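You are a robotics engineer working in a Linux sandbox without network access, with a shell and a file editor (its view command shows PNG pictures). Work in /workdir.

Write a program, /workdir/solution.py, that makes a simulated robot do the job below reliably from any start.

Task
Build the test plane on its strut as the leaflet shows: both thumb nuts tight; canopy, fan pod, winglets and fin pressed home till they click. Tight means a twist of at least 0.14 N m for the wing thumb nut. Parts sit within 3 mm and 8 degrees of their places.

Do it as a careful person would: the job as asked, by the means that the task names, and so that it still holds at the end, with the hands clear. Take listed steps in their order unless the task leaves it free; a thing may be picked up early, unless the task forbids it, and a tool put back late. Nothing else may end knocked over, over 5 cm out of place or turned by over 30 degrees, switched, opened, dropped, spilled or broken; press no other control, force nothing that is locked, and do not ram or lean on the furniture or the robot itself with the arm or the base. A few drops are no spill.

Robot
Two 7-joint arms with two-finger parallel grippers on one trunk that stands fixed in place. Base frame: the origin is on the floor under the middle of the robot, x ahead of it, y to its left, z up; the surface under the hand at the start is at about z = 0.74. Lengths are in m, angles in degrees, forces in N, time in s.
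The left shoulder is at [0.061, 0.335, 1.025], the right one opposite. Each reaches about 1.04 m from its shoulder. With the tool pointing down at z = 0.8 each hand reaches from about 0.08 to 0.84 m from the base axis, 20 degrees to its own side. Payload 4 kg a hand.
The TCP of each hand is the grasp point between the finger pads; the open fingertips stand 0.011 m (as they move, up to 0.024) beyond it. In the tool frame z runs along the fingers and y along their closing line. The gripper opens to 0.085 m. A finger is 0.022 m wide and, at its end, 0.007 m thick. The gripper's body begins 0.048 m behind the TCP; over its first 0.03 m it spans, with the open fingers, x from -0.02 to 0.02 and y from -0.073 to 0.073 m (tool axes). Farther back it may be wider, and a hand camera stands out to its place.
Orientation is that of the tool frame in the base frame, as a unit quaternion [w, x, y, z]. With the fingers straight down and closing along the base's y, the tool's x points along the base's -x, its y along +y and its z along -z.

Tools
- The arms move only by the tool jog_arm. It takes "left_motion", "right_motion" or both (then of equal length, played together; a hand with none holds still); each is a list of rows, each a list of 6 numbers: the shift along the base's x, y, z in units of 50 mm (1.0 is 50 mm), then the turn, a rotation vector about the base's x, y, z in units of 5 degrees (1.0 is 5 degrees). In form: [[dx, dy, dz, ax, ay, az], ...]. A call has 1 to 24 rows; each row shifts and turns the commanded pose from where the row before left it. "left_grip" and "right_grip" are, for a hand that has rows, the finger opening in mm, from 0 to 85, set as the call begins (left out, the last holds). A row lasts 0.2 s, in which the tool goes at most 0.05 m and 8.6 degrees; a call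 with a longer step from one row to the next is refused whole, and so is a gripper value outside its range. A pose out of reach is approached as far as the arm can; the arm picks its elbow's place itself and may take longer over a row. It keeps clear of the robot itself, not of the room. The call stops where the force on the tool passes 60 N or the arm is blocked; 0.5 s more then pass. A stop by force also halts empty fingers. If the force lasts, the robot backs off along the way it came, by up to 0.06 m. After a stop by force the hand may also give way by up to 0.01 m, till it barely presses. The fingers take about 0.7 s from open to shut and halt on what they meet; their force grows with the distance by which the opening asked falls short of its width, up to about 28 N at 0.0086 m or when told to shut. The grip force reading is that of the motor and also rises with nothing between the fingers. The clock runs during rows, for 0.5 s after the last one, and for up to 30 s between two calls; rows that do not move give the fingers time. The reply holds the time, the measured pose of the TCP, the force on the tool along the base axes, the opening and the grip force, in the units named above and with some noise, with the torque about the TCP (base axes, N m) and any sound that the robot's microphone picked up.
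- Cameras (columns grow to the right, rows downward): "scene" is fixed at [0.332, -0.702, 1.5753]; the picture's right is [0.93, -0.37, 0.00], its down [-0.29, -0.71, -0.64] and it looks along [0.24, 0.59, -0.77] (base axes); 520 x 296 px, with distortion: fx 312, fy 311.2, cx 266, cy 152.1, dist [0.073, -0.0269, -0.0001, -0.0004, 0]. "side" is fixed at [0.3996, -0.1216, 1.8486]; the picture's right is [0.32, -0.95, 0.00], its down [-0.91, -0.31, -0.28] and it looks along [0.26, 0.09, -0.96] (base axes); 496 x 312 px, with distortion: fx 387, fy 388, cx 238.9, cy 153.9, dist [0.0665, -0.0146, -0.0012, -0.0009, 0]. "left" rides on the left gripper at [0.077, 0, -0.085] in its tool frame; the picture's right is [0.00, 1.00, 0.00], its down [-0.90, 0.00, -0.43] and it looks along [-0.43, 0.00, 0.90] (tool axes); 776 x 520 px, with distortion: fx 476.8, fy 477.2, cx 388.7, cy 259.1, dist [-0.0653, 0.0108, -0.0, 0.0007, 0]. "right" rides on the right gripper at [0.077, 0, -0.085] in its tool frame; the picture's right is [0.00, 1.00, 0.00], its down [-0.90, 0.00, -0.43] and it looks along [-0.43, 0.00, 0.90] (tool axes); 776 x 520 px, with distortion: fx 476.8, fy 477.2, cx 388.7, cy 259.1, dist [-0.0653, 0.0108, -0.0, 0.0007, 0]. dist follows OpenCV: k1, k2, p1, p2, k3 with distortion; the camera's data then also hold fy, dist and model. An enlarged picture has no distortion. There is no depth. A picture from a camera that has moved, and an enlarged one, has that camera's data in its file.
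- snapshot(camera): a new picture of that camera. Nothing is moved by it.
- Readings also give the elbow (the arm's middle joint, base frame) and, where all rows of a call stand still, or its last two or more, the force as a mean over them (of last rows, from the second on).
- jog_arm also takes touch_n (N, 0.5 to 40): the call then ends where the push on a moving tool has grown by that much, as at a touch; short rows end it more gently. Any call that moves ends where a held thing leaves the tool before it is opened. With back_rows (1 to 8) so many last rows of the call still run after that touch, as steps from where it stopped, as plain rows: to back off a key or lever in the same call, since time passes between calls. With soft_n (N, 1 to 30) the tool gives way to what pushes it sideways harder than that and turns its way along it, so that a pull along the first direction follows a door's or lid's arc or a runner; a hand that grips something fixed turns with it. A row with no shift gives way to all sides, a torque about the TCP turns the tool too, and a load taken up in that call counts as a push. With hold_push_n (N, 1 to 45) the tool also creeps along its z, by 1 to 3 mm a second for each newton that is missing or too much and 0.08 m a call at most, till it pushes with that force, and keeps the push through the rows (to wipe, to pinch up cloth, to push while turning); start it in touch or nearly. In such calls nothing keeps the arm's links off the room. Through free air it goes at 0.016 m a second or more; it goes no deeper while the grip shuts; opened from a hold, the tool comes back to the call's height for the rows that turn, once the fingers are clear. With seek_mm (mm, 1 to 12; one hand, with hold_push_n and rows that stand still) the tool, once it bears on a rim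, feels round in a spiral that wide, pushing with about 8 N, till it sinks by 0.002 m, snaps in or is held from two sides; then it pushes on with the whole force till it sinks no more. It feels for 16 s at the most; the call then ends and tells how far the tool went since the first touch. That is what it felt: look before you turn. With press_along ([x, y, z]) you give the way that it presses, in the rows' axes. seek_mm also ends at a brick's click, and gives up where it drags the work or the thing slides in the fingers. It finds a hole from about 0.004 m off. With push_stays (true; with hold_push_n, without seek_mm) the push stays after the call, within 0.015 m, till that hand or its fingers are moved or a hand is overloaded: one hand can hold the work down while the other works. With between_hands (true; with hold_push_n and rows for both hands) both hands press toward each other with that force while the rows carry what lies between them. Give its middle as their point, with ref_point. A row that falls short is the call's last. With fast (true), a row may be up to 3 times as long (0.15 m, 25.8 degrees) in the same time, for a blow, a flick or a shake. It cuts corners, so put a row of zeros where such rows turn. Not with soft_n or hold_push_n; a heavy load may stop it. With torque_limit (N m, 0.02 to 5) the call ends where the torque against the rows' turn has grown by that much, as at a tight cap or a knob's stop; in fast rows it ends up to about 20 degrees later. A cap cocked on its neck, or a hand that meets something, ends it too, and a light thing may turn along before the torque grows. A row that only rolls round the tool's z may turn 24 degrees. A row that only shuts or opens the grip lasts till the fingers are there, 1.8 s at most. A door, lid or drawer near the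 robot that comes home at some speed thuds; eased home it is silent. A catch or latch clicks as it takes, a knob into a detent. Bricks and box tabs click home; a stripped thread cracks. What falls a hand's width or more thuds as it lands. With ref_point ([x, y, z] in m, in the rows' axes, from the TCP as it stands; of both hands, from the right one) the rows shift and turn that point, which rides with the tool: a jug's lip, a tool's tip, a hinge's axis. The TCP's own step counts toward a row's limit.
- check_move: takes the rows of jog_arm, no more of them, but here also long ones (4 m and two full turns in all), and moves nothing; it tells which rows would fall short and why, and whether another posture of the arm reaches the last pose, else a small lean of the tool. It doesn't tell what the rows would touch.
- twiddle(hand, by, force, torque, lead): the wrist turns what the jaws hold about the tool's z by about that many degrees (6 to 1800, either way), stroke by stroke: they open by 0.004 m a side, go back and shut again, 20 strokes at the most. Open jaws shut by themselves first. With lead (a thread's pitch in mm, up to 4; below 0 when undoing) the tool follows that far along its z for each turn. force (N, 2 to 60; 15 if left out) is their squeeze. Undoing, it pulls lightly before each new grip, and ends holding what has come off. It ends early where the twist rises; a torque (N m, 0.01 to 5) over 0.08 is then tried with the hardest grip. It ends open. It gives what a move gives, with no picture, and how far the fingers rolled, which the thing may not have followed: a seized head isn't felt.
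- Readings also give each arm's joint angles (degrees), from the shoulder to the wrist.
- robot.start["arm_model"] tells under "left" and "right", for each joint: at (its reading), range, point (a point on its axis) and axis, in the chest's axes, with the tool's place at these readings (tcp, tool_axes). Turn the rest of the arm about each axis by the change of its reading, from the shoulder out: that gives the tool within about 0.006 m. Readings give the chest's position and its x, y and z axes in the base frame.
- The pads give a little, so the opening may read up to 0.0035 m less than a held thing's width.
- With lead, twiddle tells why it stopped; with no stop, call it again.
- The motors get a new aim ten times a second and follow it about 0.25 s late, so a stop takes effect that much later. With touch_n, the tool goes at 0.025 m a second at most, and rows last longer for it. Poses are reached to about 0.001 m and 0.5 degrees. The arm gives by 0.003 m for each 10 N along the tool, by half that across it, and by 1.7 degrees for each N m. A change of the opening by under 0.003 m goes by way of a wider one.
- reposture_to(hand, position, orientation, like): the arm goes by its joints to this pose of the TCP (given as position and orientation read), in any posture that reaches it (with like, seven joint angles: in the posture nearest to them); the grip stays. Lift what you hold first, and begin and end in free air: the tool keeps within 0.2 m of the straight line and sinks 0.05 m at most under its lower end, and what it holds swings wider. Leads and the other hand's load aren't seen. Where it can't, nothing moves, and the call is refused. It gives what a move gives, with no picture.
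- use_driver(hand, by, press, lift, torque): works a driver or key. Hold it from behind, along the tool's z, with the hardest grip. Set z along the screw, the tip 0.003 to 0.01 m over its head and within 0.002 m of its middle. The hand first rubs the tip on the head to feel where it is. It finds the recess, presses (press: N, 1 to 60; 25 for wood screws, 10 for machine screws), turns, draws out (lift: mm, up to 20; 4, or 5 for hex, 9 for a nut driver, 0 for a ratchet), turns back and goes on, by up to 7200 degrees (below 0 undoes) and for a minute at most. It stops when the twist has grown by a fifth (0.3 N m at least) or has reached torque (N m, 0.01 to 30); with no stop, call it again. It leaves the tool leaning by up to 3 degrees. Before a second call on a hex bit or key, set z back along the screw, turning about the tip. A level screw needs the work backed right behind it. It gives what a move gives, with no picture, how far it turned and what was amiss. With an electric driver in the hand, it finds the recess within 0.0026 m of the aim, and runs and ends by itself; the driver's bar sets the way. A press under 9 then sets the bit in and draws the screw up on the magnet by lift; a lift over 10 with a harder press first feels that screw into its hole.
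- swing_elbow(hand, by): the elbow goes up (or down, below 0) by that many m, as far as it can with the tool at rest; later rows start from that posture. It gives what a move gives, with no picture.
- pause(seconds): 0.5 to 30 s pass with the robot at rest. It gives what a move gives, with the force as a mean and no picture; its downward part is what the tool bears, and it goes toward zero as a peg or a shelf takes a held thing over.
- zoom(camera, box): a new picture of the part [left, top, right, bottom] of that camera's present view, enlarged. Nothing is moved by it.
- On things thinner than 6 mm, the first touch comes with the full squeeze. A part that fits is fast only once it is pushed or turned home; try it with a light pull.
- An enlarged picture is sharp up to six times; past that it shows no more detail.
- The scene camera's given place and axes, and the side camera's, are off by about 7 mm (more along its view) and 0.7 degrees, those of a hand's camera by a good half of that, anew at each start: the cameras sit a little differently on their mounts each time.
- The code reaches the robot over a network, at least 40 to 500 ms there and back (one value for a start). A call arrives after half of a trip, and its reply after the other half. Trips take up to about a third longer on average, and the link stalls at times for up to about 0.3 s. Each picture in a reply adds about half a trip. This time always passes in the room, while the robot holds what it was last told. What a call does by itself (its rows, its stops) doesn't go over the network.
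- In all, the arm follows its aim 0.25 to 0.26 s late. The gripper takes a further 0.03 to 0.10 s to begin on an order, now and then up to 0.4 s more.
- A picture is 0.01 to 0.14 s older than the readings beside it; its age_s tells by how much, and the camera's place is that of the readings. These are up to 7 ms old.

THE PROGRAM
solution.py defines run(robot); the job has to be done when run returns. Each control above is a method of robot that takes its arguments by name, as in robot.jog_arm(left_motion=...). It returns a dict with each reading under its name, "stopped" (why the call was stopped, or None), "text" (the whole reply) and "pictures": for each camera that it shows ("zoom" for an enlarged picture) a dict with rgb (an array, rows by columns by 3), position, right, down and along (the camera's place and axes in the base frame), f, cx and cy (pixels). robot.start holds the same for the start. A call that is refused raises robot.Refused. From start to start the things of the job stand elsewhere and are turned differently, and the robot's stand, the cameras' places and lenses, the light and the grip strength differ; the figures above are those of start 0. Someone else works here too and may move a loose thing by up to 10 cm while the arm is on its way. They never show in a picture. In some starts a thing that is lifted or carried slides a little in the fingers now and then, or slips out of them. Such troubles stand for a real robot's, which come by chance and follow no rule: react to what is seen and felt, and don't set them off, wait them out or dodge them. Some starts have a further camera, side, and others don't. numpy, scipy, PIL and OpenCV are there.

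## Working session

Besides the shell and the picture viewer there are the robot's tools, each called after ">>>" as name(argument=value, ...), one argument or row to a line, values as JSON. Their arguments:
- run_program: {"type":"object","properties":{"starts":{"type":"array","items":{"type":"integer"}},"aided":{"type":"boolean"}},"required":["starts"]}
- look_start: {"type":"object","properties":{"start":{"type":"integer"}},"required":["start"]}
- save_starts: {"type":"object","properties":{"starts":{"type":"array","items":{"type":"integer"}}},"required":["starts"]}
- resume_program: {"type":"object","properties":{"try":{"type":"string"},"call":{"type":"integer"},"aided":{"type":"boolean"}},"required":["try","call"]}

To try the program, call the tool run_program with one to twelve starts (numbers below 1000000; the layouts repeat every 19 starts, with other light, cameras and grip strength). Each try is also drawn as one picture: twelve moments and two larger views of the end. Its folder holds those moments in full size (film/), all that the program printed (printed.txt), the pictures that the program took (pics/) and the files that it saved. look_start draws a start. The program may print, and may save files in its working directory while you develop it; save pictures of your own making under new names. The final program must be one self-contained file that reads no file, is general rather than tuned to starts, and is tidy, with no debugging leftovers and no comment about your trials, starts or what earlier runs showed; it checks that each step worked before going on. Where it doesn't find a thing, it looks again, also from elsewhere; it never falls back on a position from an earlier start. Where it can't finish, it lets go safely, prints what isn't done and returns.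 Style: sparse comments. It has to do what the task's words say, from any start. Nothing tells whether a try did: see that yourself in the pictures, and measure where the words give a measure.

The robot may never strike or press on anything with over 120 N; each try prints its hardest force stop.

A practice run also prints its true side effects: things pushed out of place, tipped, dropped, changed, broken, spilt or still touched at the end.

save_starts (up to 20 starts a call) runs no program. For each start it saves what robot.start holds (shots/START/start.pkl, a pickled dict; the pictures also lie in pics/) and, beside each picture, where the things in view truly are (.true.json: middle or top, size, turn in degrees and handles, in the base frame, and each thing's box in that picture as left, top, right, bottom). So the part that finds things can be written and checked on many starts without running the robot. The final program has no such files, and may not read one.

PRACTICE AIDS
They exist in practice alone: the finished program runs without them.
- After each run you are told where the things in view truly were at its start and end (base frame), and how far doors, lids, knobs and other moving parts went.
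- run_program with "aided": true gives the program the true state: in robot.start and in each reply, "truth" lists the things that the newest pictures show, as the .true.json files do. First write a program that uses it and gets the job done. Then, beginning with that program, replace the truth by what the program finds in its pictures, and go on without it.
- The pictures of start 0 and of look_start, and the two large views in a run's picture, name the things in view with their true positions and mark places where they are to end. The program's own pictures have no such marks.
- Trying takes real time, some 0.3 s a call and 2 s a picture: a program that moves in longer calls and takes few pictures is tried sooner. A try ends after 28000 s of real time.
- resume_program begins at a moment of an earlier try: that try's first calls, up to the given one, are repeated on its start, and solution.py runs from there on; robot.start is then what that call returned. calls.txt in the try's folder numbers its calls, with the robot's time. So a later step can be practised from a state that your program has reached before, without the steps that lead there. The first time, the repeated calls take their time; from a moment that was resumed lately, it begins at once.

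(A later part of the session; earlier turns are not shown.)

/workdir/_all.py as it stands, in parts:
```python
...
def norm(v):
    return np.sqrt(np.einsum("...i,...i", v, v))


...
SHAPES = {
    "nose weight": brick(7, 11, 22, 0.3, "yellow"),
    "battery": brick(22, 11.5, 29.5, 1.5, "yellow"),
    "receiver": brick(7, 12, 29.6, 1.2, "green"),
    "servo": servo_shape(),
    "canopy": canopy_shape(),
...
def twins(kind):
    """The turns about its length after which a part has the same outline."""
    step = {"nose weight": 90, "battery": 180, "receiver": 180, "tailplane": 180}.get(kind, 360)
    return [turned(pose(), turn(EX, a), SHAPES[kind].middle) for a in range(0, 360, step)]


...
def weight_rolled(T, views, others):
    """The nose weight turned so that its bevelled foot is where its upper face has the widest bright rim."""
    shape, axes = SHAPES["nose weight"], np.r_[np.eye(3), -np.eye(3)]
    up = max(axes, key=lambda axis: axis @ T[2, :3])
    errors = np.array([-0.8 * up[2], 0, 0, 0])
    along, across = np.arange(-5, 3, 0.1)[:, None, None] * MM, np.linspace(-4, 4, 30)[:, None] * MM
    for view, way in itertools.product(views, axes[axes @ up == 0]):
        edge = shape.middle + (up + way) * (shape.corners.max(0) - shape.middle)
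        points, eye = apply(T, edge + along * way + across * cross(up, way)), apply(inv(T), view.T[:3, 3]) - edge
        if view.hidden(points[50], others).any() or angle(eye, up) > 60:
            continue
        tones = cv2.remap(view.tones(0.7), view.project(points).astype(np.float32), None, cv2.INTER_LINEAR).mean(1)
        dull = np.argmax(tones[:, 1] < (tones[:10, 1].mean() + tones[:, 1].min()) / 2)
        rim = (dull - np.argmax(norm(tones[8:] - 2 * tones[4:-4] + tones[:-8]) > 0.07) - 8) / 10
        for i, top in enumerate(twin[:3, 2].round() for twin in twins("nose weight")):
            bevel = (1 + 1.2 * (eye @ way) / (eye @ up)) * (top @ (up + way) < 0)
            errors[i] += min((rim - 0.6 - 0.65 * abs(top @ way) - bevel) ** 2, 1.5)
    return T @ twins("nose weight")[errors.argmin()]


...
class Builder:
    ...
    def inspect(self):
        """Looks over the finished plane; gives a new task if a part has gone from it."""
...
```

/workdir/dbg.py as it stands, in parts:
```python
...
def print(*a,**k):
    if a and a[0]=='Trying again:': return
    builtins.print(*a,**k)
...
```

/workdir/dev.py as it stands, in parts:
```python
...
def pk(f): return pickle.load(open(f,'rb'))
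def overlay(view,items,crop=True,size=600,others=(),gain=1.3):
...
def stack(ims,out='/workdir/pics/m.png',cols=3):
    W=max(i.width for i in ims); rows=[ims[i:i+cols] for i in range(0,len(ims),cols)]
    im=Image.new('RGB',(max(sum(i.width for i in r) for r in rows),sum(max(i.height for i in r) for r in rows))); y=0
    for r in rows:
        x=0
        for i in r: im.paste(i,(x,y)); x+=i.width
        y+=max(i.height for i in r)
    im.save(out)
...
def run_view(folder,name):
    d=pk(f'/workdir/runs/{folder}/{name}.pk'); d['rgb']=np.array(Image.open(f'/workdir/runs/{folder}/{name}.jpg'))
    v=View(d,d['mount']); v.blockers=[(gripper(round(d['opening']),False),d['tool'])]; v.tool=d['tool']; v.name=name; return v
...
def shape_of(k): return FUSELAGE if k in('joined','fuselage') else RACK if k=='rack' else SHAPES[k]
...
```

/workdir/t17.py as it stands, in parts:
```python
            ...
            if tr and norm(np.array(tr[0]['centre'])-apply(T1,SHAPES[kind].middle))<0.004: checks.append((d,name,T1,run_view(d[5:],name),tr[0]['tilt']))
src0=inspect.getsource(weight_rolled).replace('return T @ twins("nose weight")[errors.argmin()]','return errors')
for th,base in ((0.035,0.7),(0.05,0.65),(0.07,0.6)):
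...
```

>>> run_program(
  starts=[101,102,143,144,139,136],
  aided=true,
)

```text
start 101: the program ran to its end; ended at 765 s after 343 calls; force stops 0; side effects: pl weight is still touched; picture: runs/051_start101/film.png
truly, at the start (base frame, m): nose weight middle [0.402, -0.315, 0.751], turned 10.0 degrees; flight battery middle [0.525, -0.148, 0.755], turned 48.0 degrees; receiver middle [0.675, -0.426, 0.755], turned 171.0 degrees; tail servo middle [0.513, -0.315, 0.755], turned 91.0 degrees; tail servo middle [0.709, -0.56, 0.755], turned -45.0 degrees; main wing middle [0.508, 0.074, 0.752], turned -164.0 degrees; tailplane middle [0.632, 0.334, 0.742], turned -103.0 degrees; aerial middle [0.765, -0.335, 0.776], turned -90.0 degrees; canopy middle [0.559, -0.233, 0.752], turned -176.0 degrees; fan pod middle [0.52, -0.397, 0.763], turned -130.0 degrees; tail fin middle [0.635, -0.337, 0.779], turned -90.0 degrees; wing thumb nut middle [0.596, -0.122, 0.746], turned -11.0 degrees; wing thumb nut middle [0.778, -0.253, 0.746], turned 36.0 degrees; winglet middle [0.68, -0.338, 0.77], turned -90.0 degrees; winglet middle [0.723, -0.338, 0.77], turned -90.0 degrees; sensor board middle [0.6, -0.765, 0.761], turned -90.0 degrees
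truly, at the end (base frame, m): nose weight middle [0.1, 0.002, 0.151], turned -84.0 degrees; flight battery middle [0.525, -0.148, 0.755], turned 48.0 degrees; receiver middle [0.675, -0.426, 0.755], turned 171.0 degrees; tail servo middle [0.513, -0.315, 0.755], turned 91.0 degrees; tail servo middle [0.709, -0.56, 0.755], turned -45.0 degrees; main wing middle [0.508, 0.074, 0.752], turned -164.0 degrees; tailplane middle [0.632, 0.334, 0.742], turned -103.0 degrees; aerial middle [0.765, -0.335, 0.776], turned -90.0 degrees; canopy middle [0.559, -0.233, 0.752], turned -176.0 degrees; fan pod middle [0.52, -0.397, 0.763], turned -130.0 degrees; tail fin middle [0.635, -0.337, 0.779], turned -90.0 degrees; wing thumb nut middle [0.596, -0.122, 0.746], turned -11.0 degrees; wing thumb nut middle [0.778, -0.253, 0.746], turned 36.0 degrees; winglet middle [0.68, -0.338, 0.77], turned -90.0 degrees; winglet middle [0.723, -0.338, 0.77], turned -90.0 degrees; leaflet middle [0.882, 0.036, 0.873], turned -92.0 degrees
stopped on purpose
sim time 764.5 calls 343 pictures 96 cpu 48

start 102: the program ran to its end; ended at 345 s after 148 calls; force stops 0; side effects: none; picture: runs/051_start102/film.png
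truly, at the start (base frame, m): nose weight middle [0.724, -0.563, 0.751], turned 15.0 degrees; flight battery middle [0.599, -0.507, 0.755], turned 41.0 degrees; receiver middle [0.527, -0.279, 0.755], turned 83.0 degrees; tail servo middle [0.713, -0.211, 0.755], turned -1.0 degrees; tail servo middle [0.706, -0.303, 0.755], turned 84.0 degrees; main wing middle [0.675, 0.155, 0.766], turned -90.0 degrees; tailplane middle [0.649, 0.258, 0.756], turned -93.0 degrees; aerial middle [0.765, -0.385, 0.776], turned -90.0 degrees; canopy middle [0.415, -0.043, 0.752], turned 137.0 degrees; fan pod middle [0.513, -0.529, 0.763], turned -102.0 degrees; tail fin middle [0.635, -0.387, 0.779], turned -90.0 degrees; wing thumb nut middle [0.561, -0.091, 0.746], turned -27.0 degrees; wing thumb nut middle [0.77, -0.17, 0.746], turned 55.0 degrees; winglet middle [0.68, -0.388, 0.77], turned -90.0 degrees; winglet middle [0.723, -0.388, 0.77], turned -90.0 degrees
truly, at the end (base frame, m): nose weight middle [0.675, 0.017, 0.824], turned 90.0 degrees; flight battery middle [0.599, -0.507, 0.755], turned 41.0 degrees; receiver middle [0.527, -0.279, 0.755], turned 83.0 degrees; tail servo middle [0.713, -0.211, 0.755], turned -1.0 degrees; tail servo middle [0.706, -0.303, 0.755], turned 84.0 degrees; main wing middle [0.675, 0.155, 0.766], turned -90.0 degrees; tailplane middle [0.649, 0.258, 0.756], turned -93.0 degrees; aerial middle [0.765, -0.385, 0.776], turned -90.0 degrees; canopy middle [0.415, -0.043, 0.752], turned 137.0 degrees; fan pod middle [0.513, -0.529, 0.763], turned -102.0 degrees; tail fin middle [0.635, -0.387, 0.779], turned -90.0 degrees; wing thumb nut middle [0.561, -0.091, 0.746], turned -27.0 degrees; wing thumb nut middle [0.77, -0.17, 0.746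], turned 55.0 degrees; winglet middle [0.68, -0.388, 0.77], turned -90.0 degrees; winglet middle [0.723, -0.388, 0.77], turned -90.0 degrees; leaflet middle [0.966, -0.119, 0.873], turned -91.0 degrees
solution.py:2548: UserWarning: Gimbal lock detected. Setting third angle to zero since it is not possible to uniquely determine all angles.
  try: self.shift(part,place,self.planner.relay(part,place))
solution.py:2316: UserWarning: Gimbal lock detected. Setting third angle to zero since it is not possible to uniquely determine all angles.
  self.shift(choice[0], place, choice[1])
Bump: the left upper arm leant on something, up to 62 N
stopped on purpose
sim time 345.1 calls 148 pictures 33 cpu 26

start 143: the program ran to its end; ended at 324 s after 134 calls; force stops 0; side effects: none; picture: runs/051_start143/film.png
truly, at the start (base frame, m): nose weight middle [0.718, -0.301, 0.751], turned -71.0 degrees; flight battery middle [0.384, -0.16, 0.755], turned -47.0 degrees; receiver middle [0.745, -0.365, 0.755], turned 5.0 degrees; tail servo middle [0.759, -0.108, 0.755], turned 36.0 degrees; tail servo middle [0.376, -0.299, 0.755], turned -105.0 degrees; main wing middle [0.67, 0.201, 0.752], turned 130.0 degrees; tailplane middle [0.511, 0.409, 0.742], turned -67.0 degrees; aerial middle [0.715, -0.235, 0.776], turned -90.0 degrees; canopy middle [0.387, 0.165, 0.752], turned 107.0 degrees; fan pod middle [0.557, -0.079, 0.763], turned 139.0 degrees; tail fin middle [0.585, -0.237, 0.779], turned -90.0 degrees; wing thumb nut middle [0.649, -0.169, 0.746], turned -138.0 degrees; wing thumb nut middle [0.798, -0.305, 0.746], turned 34.0 degrees; winglet middle [0.63, -0.238, 0.77], turned -90.0 degrees; winglet middle [0.673, -0.238, 0.77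], turned -90.0 degrees
truly, at the end (base frame, m): nose weight middle [0.625, 0.167, 0.824], turned 90.0 degrees; flight battery middle [0.384, -0.16, 0.755], turned -47.0 degrees; receiver middle [0.745, -0.365, 0.755], turned 5.0 degrees; tail servo middle [0.759, -0.108, 0.755], turned 36.0 degrees; tail servo middle [0.376, -0.299, 0.755], turned -105.0 degrees; main wing middle [0.67, 0.201, 0.752], turned 130.0 degrees; tailplane middle [0.511, 0.409, 0.742], turned -67.0 degrees; aerial middle [0.715, -0.235, 0.776], turned -90.0 degrees; canopy middle [0.387, 0.165, 0.752], turned 107.0 degrees; fan pod middle [0.557, -0.079, 0.763], turned 139.0 degrees; tail fin middle [0.585, -0.237, 0.779], turned -90.0 degrees; wing thumb nut middle [0.649, -0.169, 0.746], turned -138.0 degrees; wing thumb nut middle [0.798, -0.305, 0.746], turned 34.0 degrees; winglet middle [0.63, -0.238, 0.77], turned -90.0 degrees; winglet middle [0.673, -0.238, 0.77], turned -90.0 degrees; leaflet middle [0.904, 0.03, 0.873], turned -90.0 degrees
solution.py:2548: UserWarning: Gimbal lock detected. Setting third angle to zero since it is not possible to uniquely determine all angles.
  try: self.shift(part,place,self.planner.relay(part,place))
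solution.py:2316: UserWarning: Gimbal lock detected. Setting third angle to zero since it is not possible to uniquely determine all angles.
  self.shift(choice[0], place, choice[1])
stopped on purpose
sim time 323.8 calls 134 pictures 30 cpu 21

start 144: the program ran to its end; ended at 331 s after 149 calls; force stops 0; side effects: none; picture: runs/051_start144/film.png
truly, at the start (base frame, m): nose weight middle [0.502, -0.304, 0.751], turned -117.0 degrees; flight battery middle [0.68, -0.348, 0.755], turned -94.0 degrees; receiver middle [0.493, -0.39, 0.755], turned 32.0 degrees; tail servo middle [0.682, -0.17, 0.755], turned -152.0 degrees; tail servo middle [0.542, -0.41, 0.755], turned -148.0 degrees; main wing middle [0.72, 0.022, 0.752], turned -170.0 degrees; tailplane middle [0.625, 0.38, 0.751], turned -124.0 degrees; aerial middle [0.715, -0.235, 0.776], turned -90.0 degrees; canopy middle [0.532, 0.133, 0.752], turned 105.0 degrees; fan pod middle [0.553, -0.027, 0.763], turned -4.0 degrees; tail fin middle [0.585, -0.237, 0.779], turned -90.0 degrees; wing thumb nut middle [0.401, 0.161, 0.746], turned -21.0 degrees; wing thumb nut middle [0.41, -0.241, 0.746], turned -129.0 degrees; winglet middle [0.63, -0.238, 0.77], turned -90.0 degrees; winglet middle [0.673, -0.238, 0.77], turned -90.0 degrees
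truly, at the end (base frame, m): nose weight middle [0.625, 0.167, 0.824], turned -90.0 degrees; flight battery middle [0.68, -0.348, 0.755], turned -94.0 degrees; receiver middle [0.493, -0.39, 0.755], turned 32.0 degrees; tail servo middle [0.682, -0.17, 0.755], turned -152.0 degrees; tail servo middle [0.542, -0.41, 0.755], turned -148.0 degrees; main wing middle [0.72, 0.022, 0.752], turned -170.0 degrees; tailplane middle [0.625, 0.38, 0.751], turned -124.0 degrees; aerial middle [0.715, -0.235, 0.776], turned -90.0 degrees; canopy middle [0.532, 0.133, 0.752], turned 105.0 degrees; fan pod middle [0.553, -0.027, 0.763], turned -4.0 degrees; tail fin middle [0.585, -0.237, 0.779], turned -90.0 degrees; wing thumb nut middle [0.401, 0.161, 0.746], turned -21.0 degrees; wing thumb nut middle [0.41, -0.241, 0.746], turned -129.0 degrees; winglet middle [0.63, -0.238, 0.77], turned -90.0 degrees; winglet middle [0.673, -0.238, 0.77], turned -90.0 degrees; leaflet middle [0.906, -0.089, 0.873], turned -89.0 degrees
stopped on purpose
sim time 330.4 calls 148 pictures 33 cpu 25

start 139: the program ran to its end; ended at 346 s after 163 calls; force stops 0; side effects: none; picture: runs/051_start139/film.png
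truly, at the start (base frame, m): nose weight middle [0.401, -0.315, 0.751], turned 10.0 degrees; flight battery middle [0.525, -0.148, 0.755], turned 48.0 degrees; receiver middle [0.675, -0.427, 0.755], turned 171.0 degrees; tail servo middle [0.512, -0.316, 0.755], turned 91.0 degrees; tail servo middle [0.709, -0.56, 0.755], turned -45.0 degrees; main wing middle [0.508, 0.074, 0.752], turned -164.0 degrees; tailplane middle [0.632, 0.334, 0.742], turned -103.0 degrees; aerial middle [0.765, -0.335, 0.776], turned -90.0 degrees; canopy middle [0.559, -0.233, 0.752], turned -176.0 degrees; fan pod middle [0.52, -0.397, 0.763], turned -130.0 degrees; tail fin middle [0.635, -0.337, 0.779], turned -90.0 degrees; wing thumb nut middle [0.596, -0.122, 0.746], turned -11.0 degrees; wing thumb nut middle [0.778, -0.253, 0.746], turned 36.0 degrees; winglet middle [0.68, -0.339, 0.77], turned -90.0 degrees; winglet middle [0.723, -0.339, 0.77], turned -90.0 degrees
truly, at the end (base frame, m): nose weight middle [0.675, 0.066, 0.824], turned -90.0 degrees; flight battery middle [0.525, -0.148, 0.755], turned 48.0 degrees; receiver middle [0.675, -0.427, 0.755], turned 171.0 degrees; tail servo middle [0.512, -0.316, 0.755], turned 91.0 degrees; tail servo middle [0.709, -0.56, 0.755], turned -45.0 degrees; main wing middle [0.508, 0.074, 0.752], turned -164.0 degrees; tailplane middle [0.632, 0.334, 0.742], turned -103.0 degrees; aerial middle [0.765, -0.335, 0.776], turned -90.0 degrees; canopy middle [0.559, -0.233, 0.752], turned -176.0 degrees; fan pod middle [0.52, -0.397, 0.763], turned -130.0 degrees; tail fin middle [0.635, -0.337, 0.779], turned -90.0 degrees; wing thumb nut middle [0.596, -0.122, 0.746], turned -11.0 degrees; wing thumb nut middle [0.778,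 -0.253, 0.746], turned 36.0 degrees; winglet middle [0.68, -0.339, 0.77], turned -90.0 degrees; winglet middle [0.723, -0.339, 0.77], turned -90.0 degrees; leaflet middle [0.882, 0.035, 0.873], turned -92.0 degrees
solution.py:2548: UserWarning: Gimbal lock detected. Setting third angle to zero since it is not possible to uniquely determine all angles.
  try: self.shift(part,place,self.planner.relay(part,place))
solution.py:2316: UserWarning: Gimbal lock detected. Setting third angle to zero since it is not possible to uniquely determine all angles.
  self.shift(choice[0], place, choice[1])
stopped on purpose
sim time 345.4 calls 161 pictures 34 cpu 24

start 136: the program ran to its end; ended at 280 s after 144 calls; force stops 0; side effects: none; picture: runs/051_start136/film.png
truly, at the start (base frame, m): nose weight middle [0.555, -0.209, 0.751], turned -5.0 degrees; flight battery middle [0.524, -0.057, 0.755], turned -173.0 degrees; receiver middle [0.458, -0.477, 0.755], turned 34.0 degrees; tail servo middle [0.556, -0.111, 0.755], turned -76.0 degrees; tail servo middle [0.516, -0.212, 0.755], turned -111.0 degrees; main wing middle [0.625, 0.255, 0.766], turned -90.0 degrees; tailplane middle [0.533, 0.373, 0.742], turned -60.0 degrees; aerial middle [0.715, -0.285, 0.776], turned -90.0 degrees; canopy middle [0.461, 0.089, 0.752], turned 19.0 degrees; fan pod middle [0.713, -0.498, 0.763], turned -30.0 degrees; tail fin middle [0.585, -0.287, 0.779], turned -90.0 degrees; wing thumb nut middle [0.516, 0.024, 0.746], turned 139.0 degrees; wing thumb nut middle [0.628, -0.381, 0.746], turned 120.0 degrees; winglet middle [0.63, -0.288, 0.77], turned -90.0 degrees; winglet middle [0.673, -0.288, 0.77], turned -90.0 degrees; leaflet middle [0.859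, -0.107, 0.873], turned -84.0 degrees
truly, at the end (base frame, m): nose weight middle [0.625, 0.117, 0.824], turned -90.0 degrees; flight battery middle [0.524, -0.057, 0.755], turned -173.0 degrees; receiver middle [0.458, -0.477, 0.755], turned 34.0 degrees; tail servo middle [0.556, -0.111, 0.755], turned -76.0 degrees; tail servo middle [0.516, -0.212, 0.755], turned -111.0 degrees; main wing middle [0.625, 0.255, 0.766], turned -90.0 degrees; tailplane middle [0.533, 0.373, 0.742], turned -60.0 degrees; aerial middle [0.715, -0.285, 0.776], turned -90.0 degrees; canopy middle [0.461, 0.089, 0.752], turned 19.0 degrees; fan pod middle [0.713, -0.498, 0.763], turned -30.0 degrees; tail fin middle [0.585, -0.287, 0.779], turned -90.0 degrees; wing thumb nut middle [0.516, 0.024, 0.746], turned 139.0 degrees; wing thumb nut middle [0.628, -0.381, 0.746], turned 120.0 degrees; winglet middle [0.63, -0.288, 0.77], turned -90.0 degrees; winglet middle [0.673, -0.288, 0.77], turned -90.0 degrees; leaflet middle [0.859, -0.107, 0.873], turned -84.0 degrees
solution.py:2548: UserWarning: Gimbal lock detected. Setting third angle to zero since it is not possible to uniquely determine all angles.
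  try: self.shift(part,place,self.planner.relay(part,place))
stopped on purpose
sim time 279.9 calls 140 pictures 29 cpu 18
```

```bash
cd /workdir; for f in runs/051*/log.txt; do echo $f; grep -E "FAKE|(FOUND|MOVE|SITS) nose weight|!! [a-zTNC]" $f | cut -c1-200; done
```

```text
runs/051_start101/log.txt
== FAKE 1
== MOVE nose weight right relay w14 sqTrue tilt 30/60 cost 1.5 from [ 399.2 -304.   751.1] [10.3 -0.  90. ] to [360. 200. 740.] [-120.    0.    0.]
== FAKE END
== FOUND nose weight [360.  200.5 751.2] up [0. 0. 1.] tilt 0 score 0.87 alike 0.84 4.0s true ([0.36, 0.201, 0.751], -120.0, 90)
== MOVE nose weight left mount w22 sqTrue tilt 0/0 cost 0.2 from [360.  200.5 740.2] [59.9 -0.   0. ] to [675.1  67.6 815.5] [90.  0. -0.]
!! TROUBLE a part slipped out of the fingers
!! step a part slipped out of the fingers
!! step the nose weight is not to be found
!! step the nose weight is not to be found
!! step the nose weight is not to be found
runs/051_start102/log.txt
== FAKE 2
== MOVE nose weight right relay w22 sqTrue tilt 30/60 cost 3.4 from [ 725.1 -563.6  762. ] [ 15.6   0.  180. ] to [485.5  50.5 747. ] [120.  90.   0.]
== MOVE nose weight right relay w22 sqTrue tilt 30/60 cost 1.7 from [485.9  51.3 747. ] [120.2  90.    0. ] to [480.  60. 740.] [120.   0.   0.]
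!! TROUBLE a part slipped out of the fingers
!! fake a part slipped out of the fingers
== FAKE END
== FOUND nose weight [482.8  73.  751. ] up [-0. -0. -1.] tilt 180 score 0.68 alike 0.82 3.7s true ([0.483, 0.072, 0.751], 130.0, 180)
== MOVE nose weight left relay w22 sqTrue tilt 30/60 cost 5.3 from [482.8  73.  762. ] [ 128.8    0.  -180. ] to [525.5  29.5 747. ] [ 60. -90.   0.]
!! TROUBLE a part slipped out of the fingers
!! step a part slipped out of the fingers
== FOUND nose weight [483.5  73.9 751. ] up [-0. -0. -1.] tilt 180 score 0.71 alike 0.82 4.2s true None
== MOVE nose weight left relay w22 sqTrue tilt 30/60 cost 4.8 from [483.5  73.9 762. ] [ 126.1    0.  -180. ] to [554.5  50.5 747. ] [-120.  -90.    0.]
== MOVE nose weight left mount w22 sqTrue tilt 45/45 cost 2.0 from [555.   51.8 747. ] [-120.2  -90.     0. ] to [675.   17.7 815.2] [90.1  0.  -0. ]
!! TROUBLE the left hand was stopped on its way
!! step the left hand was stopped on its way
== MOVE nose weight left mount w22 sqTrue tilt 35/55 cost 2.1 from [555.   51.8 747. ] [-120.2  -90.     0. ] to [675.   17.7 815.2] [90.1  0.  -0. ]
== SITS nose weight [-0.2 -0.3  0.4] [ 0.  -0.7  0.1] ([0.675, 0.017, 0.824], 90.0, 0)
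runs/051_start136/log.txt
== FAKE 2
== MOVE nose weight left relay w22 sqTrue tilt 30/60 cost 3.4 from [ 554.7 -210.4  762.1] [173.3   0.  180. ] to [400. 191. 747.] [ 90. -90.   0.]
!! TROUBLE the left hand does not get there
!! fake the left hand does not get there
== MOVE nose weight right relay w22 sqTrue tilt 30/60 cost 4.8 from [ 554.8 -211.2  762.2] [175.   0. 180.] to [400. -31. 747.] [-90. -90.   0.]
!! TROUBLE the right hand does not get there
!! fake the right hand does not get there
== MOVE nose weight right relay w22 sqTrue tilt 30/60 cost 4.8 from [ 554.7 -210.4  762.2] [174.9   0.  180. ] to [ 440. -131.  747.] [-90. -90.   0.]
!! TROUBLE the right hand does not get there
!! fake the right hand does not get there
== MOVE nose weight right relay w22 sqTrue tilt 30/60 cost 4.7 from [ 555.6 -210.5  762.3] [175.2   0.  180. ] to [340. 169. 747.] [-90. -90.   0.]
!! TROUBLE the right hand does not get there
!! fake the right hand does not get there
== FAKE END
== FOUND nose weight [ 555.4 -211.4  751. ] up [-0.  0.  1.] tilt 0 score 0.82 alike 0.89 4.0s true ([0.556, -0.21, 0.751], -5.0, 0)
== MOVE nose weight right mount w22 sqTrue tilt 5/5 cost 0.5 from [ 555.4 -211.4  740. ] [175.9   0.    0. ] to [624.7 116.9 815.5] [90.  0. -0.]
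== SITS nose weight [-0.1 -0.2  0.1] [-0.   0.2  0.2] ([0.625, 0.117, 0.824], -90.0, 0)
runs/051_start139/log.txt
== FAKE 2
== MOVE nose weight right relay w22 sqTrue tilt 30/60 cost 3.3 from [ 400.5 -314.6  762. ] [  10.7    0.  -180. ] to [420. -51. 747.] [-90. -90.   0.]
!! TROUBLE the right hand does not get there
!! fake the right hand does not get there
== MOVE nose weight right relay w22 sqTrue tilt 30/60 cost 3.3 from [ 400.5 -315.4  762. ] [  10.3    0.  -180. ] to [380. 129. 747.] [-90. -90.   0.]
== MOVE nose weight left relay w22 sqTrue tilt 30/60 cost 1.7 from [380.  129.6 747. ] [-90.4 -90.    0. ] to [420. -40. 740.] [30.  0.  0.]
== FAKE END
== FOUND nose weight [420.2 -41.1 751. ] up [ 0. -0. -1.] tilt 180 score 0.73 alike 0.77 5.9s true ([0.42, -0.041, 0.751], 30.0, 180)
== MOVE nose weight left relay w22 sqTrue tilt 30/60 cost 3.3 from [420.2 -41.1 762. ] [  29.1   -0.  -180. ] to [400.  31. 747.] [ 90. -90.   0.]
!! TROUBLE the left hand does not get there
!! step the left hand does not get there
== MOVE nose weight left relay w22 sqTrue tilt 30/60 cost 3.3 from [418.7 -41.6 761.9] [  30.5   -0.  -180. ] to [440. -89. 747.] [ 90. -90.   0.]
== MOVE nose weight right mount w22 sqTrue tilt 40/50 cost 2.1 from [440.3 -88.2 747. ] [ 89.9 -90.    0. ] to [674.9  67.5 815.3] [-90.1  -0.    0. ]
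== SITS nose weight [-0.9  0.2 -1.2] [-180.     0.6    0.3] ([0.675, 0.066, 0.824], -90.0, 0)
runs/051_start143/log.txt
== FAKE 2
== MOVE nose weight right relay w22 sqTrue tilt 30/60 cost 3.4 from [ 717.6 -301.7  762.1] [ 108.1   -0.  -180. ] to [500. 189. 747.] [-90. -90.   0.]
== MOVE nose weight left relay w22 sqTrue tilt 30/60 cost 1.4 from [500.5 188.7 747. ] [-89.8 -90.    0. ] to [500. 200. 740.] [90.  0.  0.]
== FAKE END
== FOUND nose weight [500.6 199.6 751. ] up [ 0. -0. -1.] tilt 180 score 0.83 alike 0.90 5.3s true ([0.501, 0.199, 0.751], -90.0, 180)
== MOVE nose weight left relay w22 sqTrue tilt 30/60 cost 3.2 from [500.6 199.6 762. ] [  88.8   -0.  -180. ] to [500. 211. 747.] [ 90. -90.   0.]
== MOVE nose weight right mount w22 sqTrue tilt 45/45 cost 2.0 from [500.4 211.6 747. ] [ 90. -90.   0.] to [624.8 168.  815.5] [-89.9   0.    0. ]
== SITS nose weight [0.2 0.1 0.2] [-180.     0.7    0.1] ([0.625, 0.167, 0.824], 90.0, 0)
runs/051_start144/log.txt
== FAKE 1
== MOVE nose weight right relay w14 sqTrue tilt 30/60 cost 1.6 from [ 492.5 -299.4  751.1] [63.5 -0.  90. ] to [380.  60. 740.] [180.   0.   0.]
!! TROUBLE the right hand does not get there
!! fake the right hand does not get there
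== MOVE nose weight right relay w14 sqTrue tilt 30/60 cost 1.6 from [ 492.1 -298.7  751. ] [63.7 -0.  90. ] to [380.  60. 740.] [-150.    0.    0.]
== FAKE END
== FOUND nose weight [380.2  60.  751. ] up [0. 1. 0.] tilt 90 score 0.74 alike 0.83 3.8s true ([0.38, 0.06, 0.751], 30.0, 90)
== MOVE nose weight right relay w14 sqTrue tilt 30/60 cost 1.6 from [374.7  69.5 751. ] [29.7 -0.  90. ] to [380.  60. 740.] [-150.    0.    0.]
== MOVE nose weight left mount w22 sqTrue tilt 0/0 cost 0.3 from [380.3  59.2 740. ] [-149.4    0.     0. ] to [624.9 167.5 815.5] [90.1  0.   0. ]
!! TROUBLE the fingers missed the nose weight
!! step the fingers missed the nose weight
== FOUND nose weight [378.2 -12.3 751.2] up [ 0. -0.  1.] tilt 0 score 0.83 alike 0.78 4.2s true ([0.378, -0.012, 0.751], -149.0, 0)
== MOVE nose weight left mount w22 sqTrue tilt 0/0 cost 0.3 from [378.2 -12.3 740.2] [31.2 -0.  -0. ] to [624.9 167.5 815.5] [90.1  0.   0. ]
== SITS nose weight [-0.2 -0.3  0.4] [ 0.  -0.4  0.2] ([0.625, 0.167, 0.824], -90.0, 0)
```

```bash
cd /workdir && grep -n -A22 "FOUND nose" runs/051_start101/log.txt | cut -c1-230 | head -40; echo; grep -n -B12 -A6 "leant" runs/051_start102/log.txt | cut -c1-330; cat src/d_hand.py
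```

```text
107:== FOUND nose weight [360.  200.5 751.2] up [0. 0. 1.] tilt 0 score 0.87 alike 0.84 4.0s true ([0.36, 0.201, 0.751], -120.0, 90)
108-== MOVE nose weight left mount w22 sqTrue tilt 0/0 cost 0.2 from [360.  200.5 740.2] [59.9 -0.   0. ] to [675.1  67.6 815.5] [90.  0. -0.]
109-#72 t178 jog_ l motion=23 grip=36.0 -> [361.  200.2 970.5] tilt0 F [0.4, -1.0, -0.7] w36.9 J [ 19. -79.] E297
110-#73 t180 repo l  -> [360.9 200.3 970.2] tilt0 F [0.2, -0.2, -0.6] w36.9 J [  2. -83.] E312
111-#74 t182 jog_ l motion=6 -> [360.2 200.7 847.4] tilt0 F [-0.1, -1.8, 0.7] w36.9 J [  2. -82.] E270
112-#75 picture v075 zoom
113-   fit check nose weight score 0.84 n102 moved [-0. -0. -0.] [ 0. -0.  1.]
114-   alike 0.82 560
115-#76 t186 jog_ l touch_n=4 motion=9 -> [360.2 200.6 780.9] tilt0 F [0.1, -1.4, 0.2] w36.9 J [  0. -83.] E251
116-#77 t188 jog_ l touch_n=4 motion=2 -> [360.6 201.1 776.8] tilt0 F [-0.4, 0.1, 0.3] w36.9 J [  0. -83.] E251
117-#78 t189 jog_ l motion=3 grip=0.0 -> [360.7 200.9 777. ] tilt0 F [0.6, 0.3, 0.0] w22.4 J [  0. -83.] E251
118-#79 t192 jog_ l motion=15 -> [460.9 158.1 968.7] tilt0 F [0.3, -1.2, -2.8] w0.0 J [  4. -92.] E271 heard: thud, thud stopped in row 11 (left hand): the held thing left the tool; 
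119-!! TROUBLE a part slipped out of the fingers
120-!! step a part slipped out of the fingers
121--- state 79
122-#80 t195 jog_ l motion=10 grip=85.0 -> [461.5 159.8 971.4] tilt15 F [-0.1, 0.3, -0.3] w85.4 J [ -8. -36.] E302
123-#81 t196 repo l  -> [462.2 158.  969.9] tilt15 F [-0.3, 0.3, 0.9] w85.4 J [ -1. -35.] E287
124-#82 t198 jog_ l motion=3 -> [463.4 157.5 933.5] tilt15 F [0.8, 0.3, 1.1] w85.4 J [ -0. -36.] E278
125-#83 picture v083 wide
126-  sightings nose weight 0 0 [] true ([0.1, 0.002, 0.151], -84.0, 90)
127-#84 t202 jog_ l motion=14 grip=85.0 -> [460.2 210.6 969.7] tilt0 F [0.7, 1.5, 0.6] w85.4 J [  17. -101.] E265
128-#85 t203 jog_ l motion=3 -> [460.8 210.5 927.1] tilt0 F [-0.3, 0.2, 0.4] w85.4 J [ 16. -99.] E256
129-#86 picture v086 wide

177-#121 picture v121 zoom
178-   hold nose weight  [-0.1 -0.8  0. ] [ 0. -0.  0.] true ([-0.2, 0.5, 0.9], 90, 90)
179-#122 t290 jog_ l touch_n=2 motion=3 -> [552.1  47.9 766.3] tilt60 F [0.1, -0.2, -0.3] w21.9 J [   2. -139.] E0
180-#123 t292 jog_ l touch_n=1.5 motion=7 -> [552.6  48.3 761.6] tilt60 F [0.4, -0.6, 0.9] w21.9 J [   2. -139.] E1 stopped in row 6 (left hand): TOUCH; 
181-#124 t293 jog_ l motion=1 grip=36.0 -> [552.5  48.3 761.6] tilt60 F [0.2, -0.2, 0.4] w35.9 J [   2. -139.] E1
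182-#125 t295 jog_ l motion=6 -> [522.4  -3.6 797.1] tilt60 F [0.4, 0.3, -0.1] w35.9 J [   2. -136.] E19
183-#126 picture v126 zoom
184-   fit check nose weight score 0.90 n104 moved [-0.  -0.2  1.4] [-0.2 -0.   0. ]
185-   alike 0.93 562
186--- state 126
187-== MOVE nose weight left mount w22 sqTrue tilt 45/45 cost 2.0 from [555.   51.8 747. ] [-120.2  -90.     0. ] to [675.   17.7 815.2] [90.1  0.  -0. ]
188-#127 t302 jog_ l motion=24 grip=36.0 -> [575.5  86.9 969.7] tilt14 F [0.4, -0.2, -0.3] w35.9 J [-52.  28.] E359
189:#128 t305 jog_ l motion=8 grip=36.0 -> [591.  97. 979.] tilt40 F [-0.5, -0.4, 0.0] w35.9 J [-70.  82.] E436 the left upper arm leant on something, up to 62 N hardest press of base, trunk or arm so far: 58 N stops so far: 1 stopped in row 8 (left hand): the arm was blocked (upper arm on something outside); 
190-!! TROUBLE the left hand was stopped on its way
191-!! step the left hand was stopped on its way
192--- state 128
193-== MOVE nose weight left mount w22 sqTrue tilt 35/55 cost 2.1 from [555.   51.8 747. ] [-120.2  -90.     0. ] to [675.   17.7 815.2] [90.1  0.  -0. ]
194-#129 t306 jog_ l motion=1 grip=36.0 -> [590.9  96.9 979. ] tilt40 F [0.4, 0.1, -0.6] w35.9 J [-70.  82.] E436 hardest press of base, trunk or arm so far: 58 N stops so far: 1
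195-#130 t314 repo l  -> [591.8 115.6 970.4] tilt35 F [-0.2, 0.0, 0.1] w35.9 J [ -0. -62.] E309 hardest press of base, trunk or arm so far: 58 N stops so far: 1


# ------------------------------------------------------------------ motion

class Trouble(Exception):
    """A step did not work; it may be tried again."""


class Dropped(Trouble):
    """The part has left the fingers."""


STILL = [0.0] * 6
TRAVEL_Z, STEEPEST = 0.97, 72


def rows_between(A, B, speed):
    shift, spin = B[:3, 3] - A[:3, 3], rotvec(B[:3, :3] @ A[:3, :3].T)
    if norm(shift) < 1e-5 and norm(spin) < 0.01:
        return []
    n = int(np.ceil(max(norm(shift) / speed, norm(spin) / 8.4)))
    return [[float(v) for v in np.r_[shift / n / 0.05, spin / n / 5]]] * n


def nearest_on(path, point):
    spots = [a + unit(b - a) * np.clip((point - a) @ unit(b - a), 0, norm(b - a)) for a, b in zip(path, path[1:])]
    return min(spots, key=lambda spot: norm(spot - point))


def flipped(wrist):
    """The other set of wrist angles that gives the same turn."""
    return (wrist * [1, -1, 1] + [0, 180, 0]) % 360 - 180


class Ear:
    """Counts the catches that have clicked and not popped open again, and passes on word of a bump."""

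    def __init__(self):
        self.clicks = 0

    def listen(self, reply):
        for line in reply["text"].splitlines():
            if line.startswith("heard: "):
                self.clicks += line.count("snap") - line.count("pop")
            elif "leant on" in line:
                print("Bump:", line)
        return reply


class Hand:
    """One arm with its gripper and camera. `aim` is the tool's commanded pose, `load` the width of what it holds."""
    UPPER, FORE, WRIST, FOLDED = 0.4210, 0.3145, 0.3095, 0.255

    def __init__(self, robot, side, start, ear):
        self.robot, self.side, self.ear = robot, side, ear
        model = start["arm_model"][side]
        joints = apply(pose(start["chest position"], np.array(start["chest axes"]).T), model["point"])
        self.mirror = -np.sign(model["axis"][0][2])
        self.shoulder = np.r_[joints[0, :2], joints[1, 2]]
        self.home = pose(self.shoulder + [0.24, 0, 0.03], UPRIGHT)
        self.mount, self.offset = np.eye(4), np.zeros(3)
        self.lens = View(start["pictures"][side], self.mount)
        self.failed, self.load = [], 0
        self.take(robot.start)
        self.aim, self.aim_known = self.at, False

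    def arm(self, T):
        """From the shoulder to the wrist, for one pose or many."""
        return T[..., :3, 3] - self.WRIST * T[..., :3, 2] - self.shoulder

    def spare(self, T):
        """By how much the arm could stretch further."""
        return self.UPPER + self.FORE - norm(self.arm(T))

    def posture(self, T):
        """The joint angles with the elbow up, and whether the wrist is then bent the usual way."""
        x, y, z = np.moveaxis(self.arm(T), -1, 0)
        a, b = self.UPPER, self.FORE
        c = np.clip(np.sqrt(x * x + y * y + z * z), 0.25, a + b - 1e-6)
        pan = np.arctan2(y, x)
        lean = np.arccos(np.clip(z / c, -1, 1)) - np.arccos((a * a + c * c - b * b) / (2 * a * c))
        bend = np.pi - np.arccos((a * a + b * b - c * c) / (2 * a * b))
        forearm = Rotation.from_euler("zy", np.c_[np.ravel(-pan), np.ravel(-lean - bend)]).as_matrix()
        M = forearm.reshape(T.shape[:-2] + (3, 3)) @ T[..., :3, :3]
        wrist = np.degrees(np.stack([np.arctan2(M[..., 1, 2], M[..., 0, 2]), np.arccos(np.clip(M[..., 2, 2], -1, 1)),
                                     np.arctan2(-M[..., 2, 1], M[..., 2, 0])], -1))
        usual = np.all(np.abs(wrist - [0, 62.5, 0]) < [110, 50.5, 145], -1) & (c > 0.3) & (self.spare(T) > 0)
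        keep = usual | (np.abs(wrist).max(-1) <= np.abs(flipped(wrist)).max(-1))
        wrist = np.where(keep[..., None], wrist, flipped(wrist))
        joints = np.concatenate([np.degrees(np.stack([-pan, lean, 0 * pan, bend], -1)), wrist], -1)
        return joints * np.resize([self.mirror, 1], 7), usual

    def within_reach(self, T, spare=6 * MM):
        """The pose, drawn towards the shoulder as far as the arm's length demands, or away so that it can rise."""
        arm, T = self.arm(T), T.copy()
        near = np.sqrt(np.maximum(self.FOLDED ** 2 - np.maximum(arm[..., 2], 0) ** 2, 0))
        far = np.sqrt(np.maximum((self.UPPER + self.FORE - spare) ** 2 - arm[..., 2] ** 2, 0))
        radius = norm(arm[..., :2])
        T[..., :2, 3] += arm[..., :2] * (np.clip(radius, near, far) / radius - 1)[..., None]
        return T

    def elbow_out(self, T, swung):
        """How far to the side of the shoulder the elbow is when it has swung outwards by so many degrees."""
        arm = self.arm(T)
        along = (self.UPPER ** 2 - self.FORE ** 2 + arm @ arm) / (2 * norm(arm))
        return (np.sign(self.shoulder[1]) * unit(arm)[1] * along
                + np.sqrt(self.UPPER ** 2 - along ** 2) * np.sin(np.radians(min(swung, 90))))

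    def overhead(self, T):
        T = T.copy()
        T[..., 2, 3] = np.maximum(T[..., 2, 3], TRAVEL_Z)
        return self.within_reach(T, 20 * MM)

    def strain(self, T):
        """What it costs the arm to work at a pose: more where it has failed before, infinite where it cannot."""
        spare, arm, tilt = self.spare(T), self.arm(T), np.degrees(np.arccos(np.clip(-T[..., 2, 2], -1, 1)))
        inwards = -np.sign(self.shoulder[1]) * np.degrees(np.arctan2(arm[..., 1], arm[..., 0]))
        joints, usual = self.posture(np.array([T, self.overhead(T)]))
        able = (spare > 7 * MM) & (tilt < STEEPEST) & (inwards > -70) & (inwards < 58)
        able &= np.all(np.abs(joints[..., 3:]) < [138, 150, 113, 150], (0, -1))
        cost = tilt / 50 + 15 * np.maximum(0.025 - spare, 0) + np.maximum(inwards - 35, 0) / 100 + 1.5 * ~usual.all(0)
        for F in self.failed:
            cost += (norm((T - F)[..., :3, 3]) < 0.09) & (np.einsum("...ij,ij", T[..., :3, :3], F[:3, :3]) > 2.94)
        return np.where(able, cost, np.inf)

    def take(self, reply):
        self.reply = reply
        w, x, y, z = reply[self.side + "_orientation"]
        self.at = pose(reply[self.side + "_position"] - self.offset, Rotation.from_quat([x, y, z, w]).as_matrix())
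        self.opening = reply[self.side + "_grip_width"] / MM
        self.joints = np.array(reply[self.side + "_joint angles"])
        self.force = np.array(reply[self.side + "_ft_force"])
        return reply

    def call(self, control, **arguments):
        try:
            return self.take(self.ear.listen(getattr(self.robot, control)(**arguments)))
        except self.robot.Refused as error:
            self.aim, self.aim_known = self.at, False
            raise Trouble(f"the {self.side} arm refuses: {error}") from error

    def jog(self, rows, grip=None, **options):
        for i in range(0, len(rows), 24):
            options[self.side + "_motion"] = rows[i:i + 24]
            if grip is not None:
                options[self.side + "_grip"], self.load = float(np.clip(grip, 0, 85)), 0
            if self.call("jog_arm", **options)["stopped"]:
                break

    def follow(self, legs, grip=None, rest=1, **options):
        """Goes through (pose, step length) pairs on straight lines; tells whether it got to the last."""
        poses = [self.aim] + [T for T, _ in legs]
        rows = [row for A, (B, speed) in zip(poses, legs) for row in rows_between(A, B, speed)]
        self.jog(rows + [STILL] * max(rest, not rows), grip, **options)
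        distance, turning = apart(self.at, poses[-1])
        if "on the row's line" in self.reply["text"]:
            self.aim = pose(nearest_on([T[:3, 3] for T in poses], self.at[:3, 3]), self.at[:3, :3])
        elif self.reply["stopped"] or "out of reach" in self.reply["text"]:
            self.aim, self.aim_known = self.at, False
        else:
            self.aim = poses[-1].copy()
            if norm(self.force) < 3:
                self.aim[:3, :3] = turn(rotvec(self.at[:3, :3] @ self.aim[:3, :3].T), 0.3) @ self.aim[:3, :3]
        return not self.reply["stopped"] and distance < 7 * MM and turning < 2.5

    def line(self, T, speed=25 * MM, **options):
        return self.follow([(T, speed)], **options)

    def home_in(self, T, tolerance):
        """Every move ends a little off its aim, so small ones follow until one ends close enough."""
        for _ in range(4):
            if apart(self.at, T)[0] > tolerance:
                self.line(shifted(self.aim, 0.6 * (T - self.at)[:3, 3]), 2 * MM, rest=0)

    def grip(self, opening):
        self.jog([STILL], opening)

    def shut(self):
        self.jog([STILL] * 3, 0)
        self.load = self.opening

    def check_load(self):
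        if self.opening < max(1.5, self.load / 2 - 3) or "left the tool" in (self.reply["stopped"] or ""):
            raise Dropped("a part slipped out of the fingers")

    def push(self, direction, force, **options):
        self.jog([STILL] * 6, hold_push_n=force, press_along=direction.tolist(), **options)
        self.aim, self.aim_known = self.at, False

    def roll(self, degrees, grip, **options):
        """Sets the fingers, then turns the tool about its own axis; tells whether it got all the way."""
        n = int(abs(degrees) / 23) + 1
        self.jog([STILL] * 2 + [STILL[:3] + (self.aim[:3, 2] * degrees / n / 5).tolist()] * n, grip, **options)
        self.aim = self.at if self.reply["stopped"] else self.aim @ pose(R=turn(EZ, degrees))
        return not self.reply["stopped"]

    def twist(self, torque):
        """Gives what is between the fingers up to a quarter turn; tells whether it met the torque."""
        reply = self.call("twiddle", hand=self.side, by=90, lead=THREAD_PITCH / MM, torque=torque)
        self.aim, self.aim_known = self.at, False
        return "torque asked" in reply["text"]

    def reposture(self, T, then=()):
        """Goes to T by the joints, with the wrist so that it reaches the later poses too; tells whether it did."""
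        x, y, z, w = Rotation.from_matrix(T[:3, :3]).as_quat()
        goal = dict(hand=self.side, position=(T[:3, 3] + self.offset).tolist(), orientation=[w, x, y, z])
        joints = self.posture(np.array([T, *then]))[0]
        wrists = np.where(joints[:, 5:6] * joints[0, 5] >= 0, joints[:, 4:], flipped(joints[:, 4:]))
        for wrists in wrists, flipped(wrists):
            # Near a joint's limit the arm would swing its elbow out, heedless of the room.
            if np.abs(wrists).max() < 163:
                try:
                    self.call("reposture_to", like=np.r_[joints[0, :4], wrists[0]].tolist(), **goal)
                except Trouble:
                    continue
                self.aim_known = not self.reply["stopped"]
                self.aim = T if self.aim_known else self.at
                return self.aim_known
        return False

    def crossing(self, A, B):
        """Poses from A to B, turning the way round that keeps the last joint within its range. The tool's lean
        turns along, so that a load stays level, if the wrist allows."""
        first, last = (rotvec(swing(-EZ, T[:3, 2])) for T in (A, B))
        start, end = (heading(turn(lean, -1) @ T[:3, 0]) for lean, T in ((first, A), (last, B)))
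        before, after = self.posture(np.array([A, B]))[0]
        expected = heading(self.arm(B)) - heading(self.arm(A)) - self.mirror * (after - before)[6]
        yaw = end - start + 360 * np.round((expected - end + start) / 360)
        for along in (yaw, 0):
            change = turn(EZ, -along) @ last - first
            n = int(np.ceil(max(1, norm(B[:3, 3] - A[:3, 3]) / 0.044, np.hypot(yaw, norm(change)) / 8)))
            route = []
            for u in np.arange(1, n + 1) / n:
                R = turn(turn(EZ, u * along) @ (first + u * change), 1) @ turn(EZ, start + u * yaw) @ UPRIGHT
                route.append(self.within_reach(pose(A[:3, 3] + u * (B - A)[:3, 3], R)))
            if self.posture(np.array(route))[1].all():
                break
        return route

    def travel(self, way_in, way_out=(), grip=None):
        """Leaves by one list of poses, crosses at the travelling height and comes in by another."""
        start, end = self.overhead(([self.aim] + list(way_out))[-1]), self.overhead(way_in[0])
        straight = self.posture(np.array([start, end]))[1].all() and self.joints[5] > 0 and abs(self.joints[2]) < 40
        route = self.crossing(start, end) if straight else []
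        # Turning the tool drives the elbow outwards, where a wall may be; a halt on the way sets it upright again.
        for T in route[2:-1]:
            (first, joints), usual = self.posture(np.array([start, T]))
            swung = 0.4 * (joints - first)[6] - self.joints[2]
            if usual.all() and swung > 25 and self.elbow_out(T, swung) > 0.15:
                self.travel([T], way_out, grip)
                return self.travel(way_in)
        legs = [(T, 15 * MM) for T in way_out] + [(start, 35 * MM)] + [(T, 48 * MM) for T in route]
        arrived = self.follow(legs, grip, rest=0)
        if self.reply["stopped"] or self.at[2, 3] < TRAVEL_Z - 0.05:
            self.failed.append(way_in[-1])
            raise Trouble(f"the {self.side} hand was stopped on its way")
        arrived = (straight and arrived and self.aim_known and abs(self.joints[2]) < 18) or self.reposture(end, way_in)
        if not (arrived and (apart(end, way_in[-1])[0] < 0.1 * MM or self.follow([(T, 30 * MM) for T in way_in]))):
            self.failed.append(way_in[-1])
            raise Trouble(f"the {self.side} hand does not get there")

    def carry(self, way_in, way_out=()):
        try:
            self.travel(way_in, way_out)
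        finally:
            self.check_load()

    def picture(self, target=None, radius=0.0):
        """A view of the hand's camera, enlarged around the target if there is one."""
        if target is None:
            reply, name = self.robot.snapshot(camera=self.side), self.side
        else:
            lens = self.lens
            lens.stated = self.at @ CAMERA_IN_TOOL
            share = radius * lens.f[0] / norm(target - lens.T[:3, 3]) / (lens.size[1] / 2)
            half = lens.size / 2 * np.clip(share, 0.25, 1)
            centre = np.clip(lens.project(target), half, lens.size - half)
            frame = [int(v) for v in np.r_[centre - half, centre + half]]
            reply, name = self.robot.zoom(camera=self.side, box=frame), "zoom"
        view = View(self.ear.listen(reply)["pictures"][name], self.mount)
        view.stated = shifted(view.stated, -self.offset)
        view.blockers = [(gripper(round(self.opening), False), self.at)]
        return view

    def viewpoint(self, target, distance, yaw, lean):
        """A pose from which the camera looks at the target, leaning outwards as far as needed."""
        outwards = unit(cross(target - self.shoulder, EZ))
        for more in range(0, 61, 5):
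            R = turn(outwards, more) @ turn(EZ, yaw) @ UPRIGHT @ turn(EY, lean)
            T = pose(target - R @ apply(CAMERA_IN_TOOL, EZ * distance), R)
            usual = self.posture(np.array([T, self.overhead(T)]))[1].all()
            if usual and self.spare(T) > 0.03 and self.strain(T) < np.inf:
                return T
        return None
```

```bash
cd /workdir && cat > t18.py <<'E'
from dev import *
import inspect
src=inspect.getsource(weight_rolled).replace('return T @ twins("nose weight")[errors.argmin()]','return errors').replace('        for i, top in','        print("   ",way,rim,dull,round(float((eye @ way) / (eye @ up)),2),round(view.f[0]/norm(eye)/1000,1))\n        for i, top in'); exec(src)
ims=[]
for f in sorted(glob.glob('runs/051_start101/ident*.pk')+glob.glob('runs/051_start14[34]/ident*.pk'))[:3]:
    d=pk(f)
    if d['T'] is None: continue
    folder=f.split('/')[1]; views=[run_view(folder,n) for n in d['views']]
    T=max((d['T']@tw for tw in twins('nose weight')),key=lambda T:T[2,2])
    print(f,weight_rolled(T,views,[(shape_of(k),P) for k,P in d['things']])); ims+=[overlay(v,[(SHAPES['nose weight'],T)],size=400,gain=1) for v in views]
stack(ims,cols=6)
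E
python3 t18.py
```

```text
    [1. 0. 0.] 1.1 55 0.5 10.0
    [0. 1. 0.] 2.8 58 0.27 10.0
    [-1. -0. -0.] 0.5 53 -0.58 9.7
    [-0. -1. -0.] 1.0 54 -0.41 9.7
    [1. 0. 0.] 0.4 51 -0.6 9.6
    [0. 1. 0.] 1.0 53 -0.4 9.6
    [-1. -0. -0.] 0.8 52 0.52 9.9
    [-0. -1. -0.] 0.5 52 0.27 9.9
runs/051_start101/ident071.pk [1.37       1.5998161  5.37474978 3.97751362]
    [1. 0. 0.] 2.3 57 0.57 9.6
    [0. 1. 0.] 1.0 49 -0.04 9.4
    [-1. -0. -0.] 0.4 49 -0.65 9.2
    [-0. -1. -0.] 1.1 53 -0.09 9.4
    [1. 0. 0.] 0.4 48 -0.66 9.2
    [0. 1. 0.] 0.7 50 -0.05 9.4
    [-1. -0. -0.] 2.1 54 0.58 9.5
    [-0. -1. -0.] 0.8 47 -0.07 9.4
runs/051_start143/ident091.pk [2.74       6.24957931 2.04416504 6.03659151]
    [1. 0. 0.] 1.1 60 0.29 9.4
    [0. 1. 0.] 3.0 61 0.48 9.5
    [-1. -0. -0.] 0.4 48 -0.37 9.2
    [-0. -1. -0.] 0.9 52 -0.61 9.1
    [1. 0. 0.] 0.4 49 -0.39 9.2
    [0. 1. 0.] 0.6 51 -0.59 9.1
    [-1. -0. -0.] 0.8 54 0.31 9.4
    [-0. -1. -0.] 1.2 50 0.46 9.5
runs/051_start144/ident086.pk [1.52       1.42069074 4.8727799  4.17914983]
```

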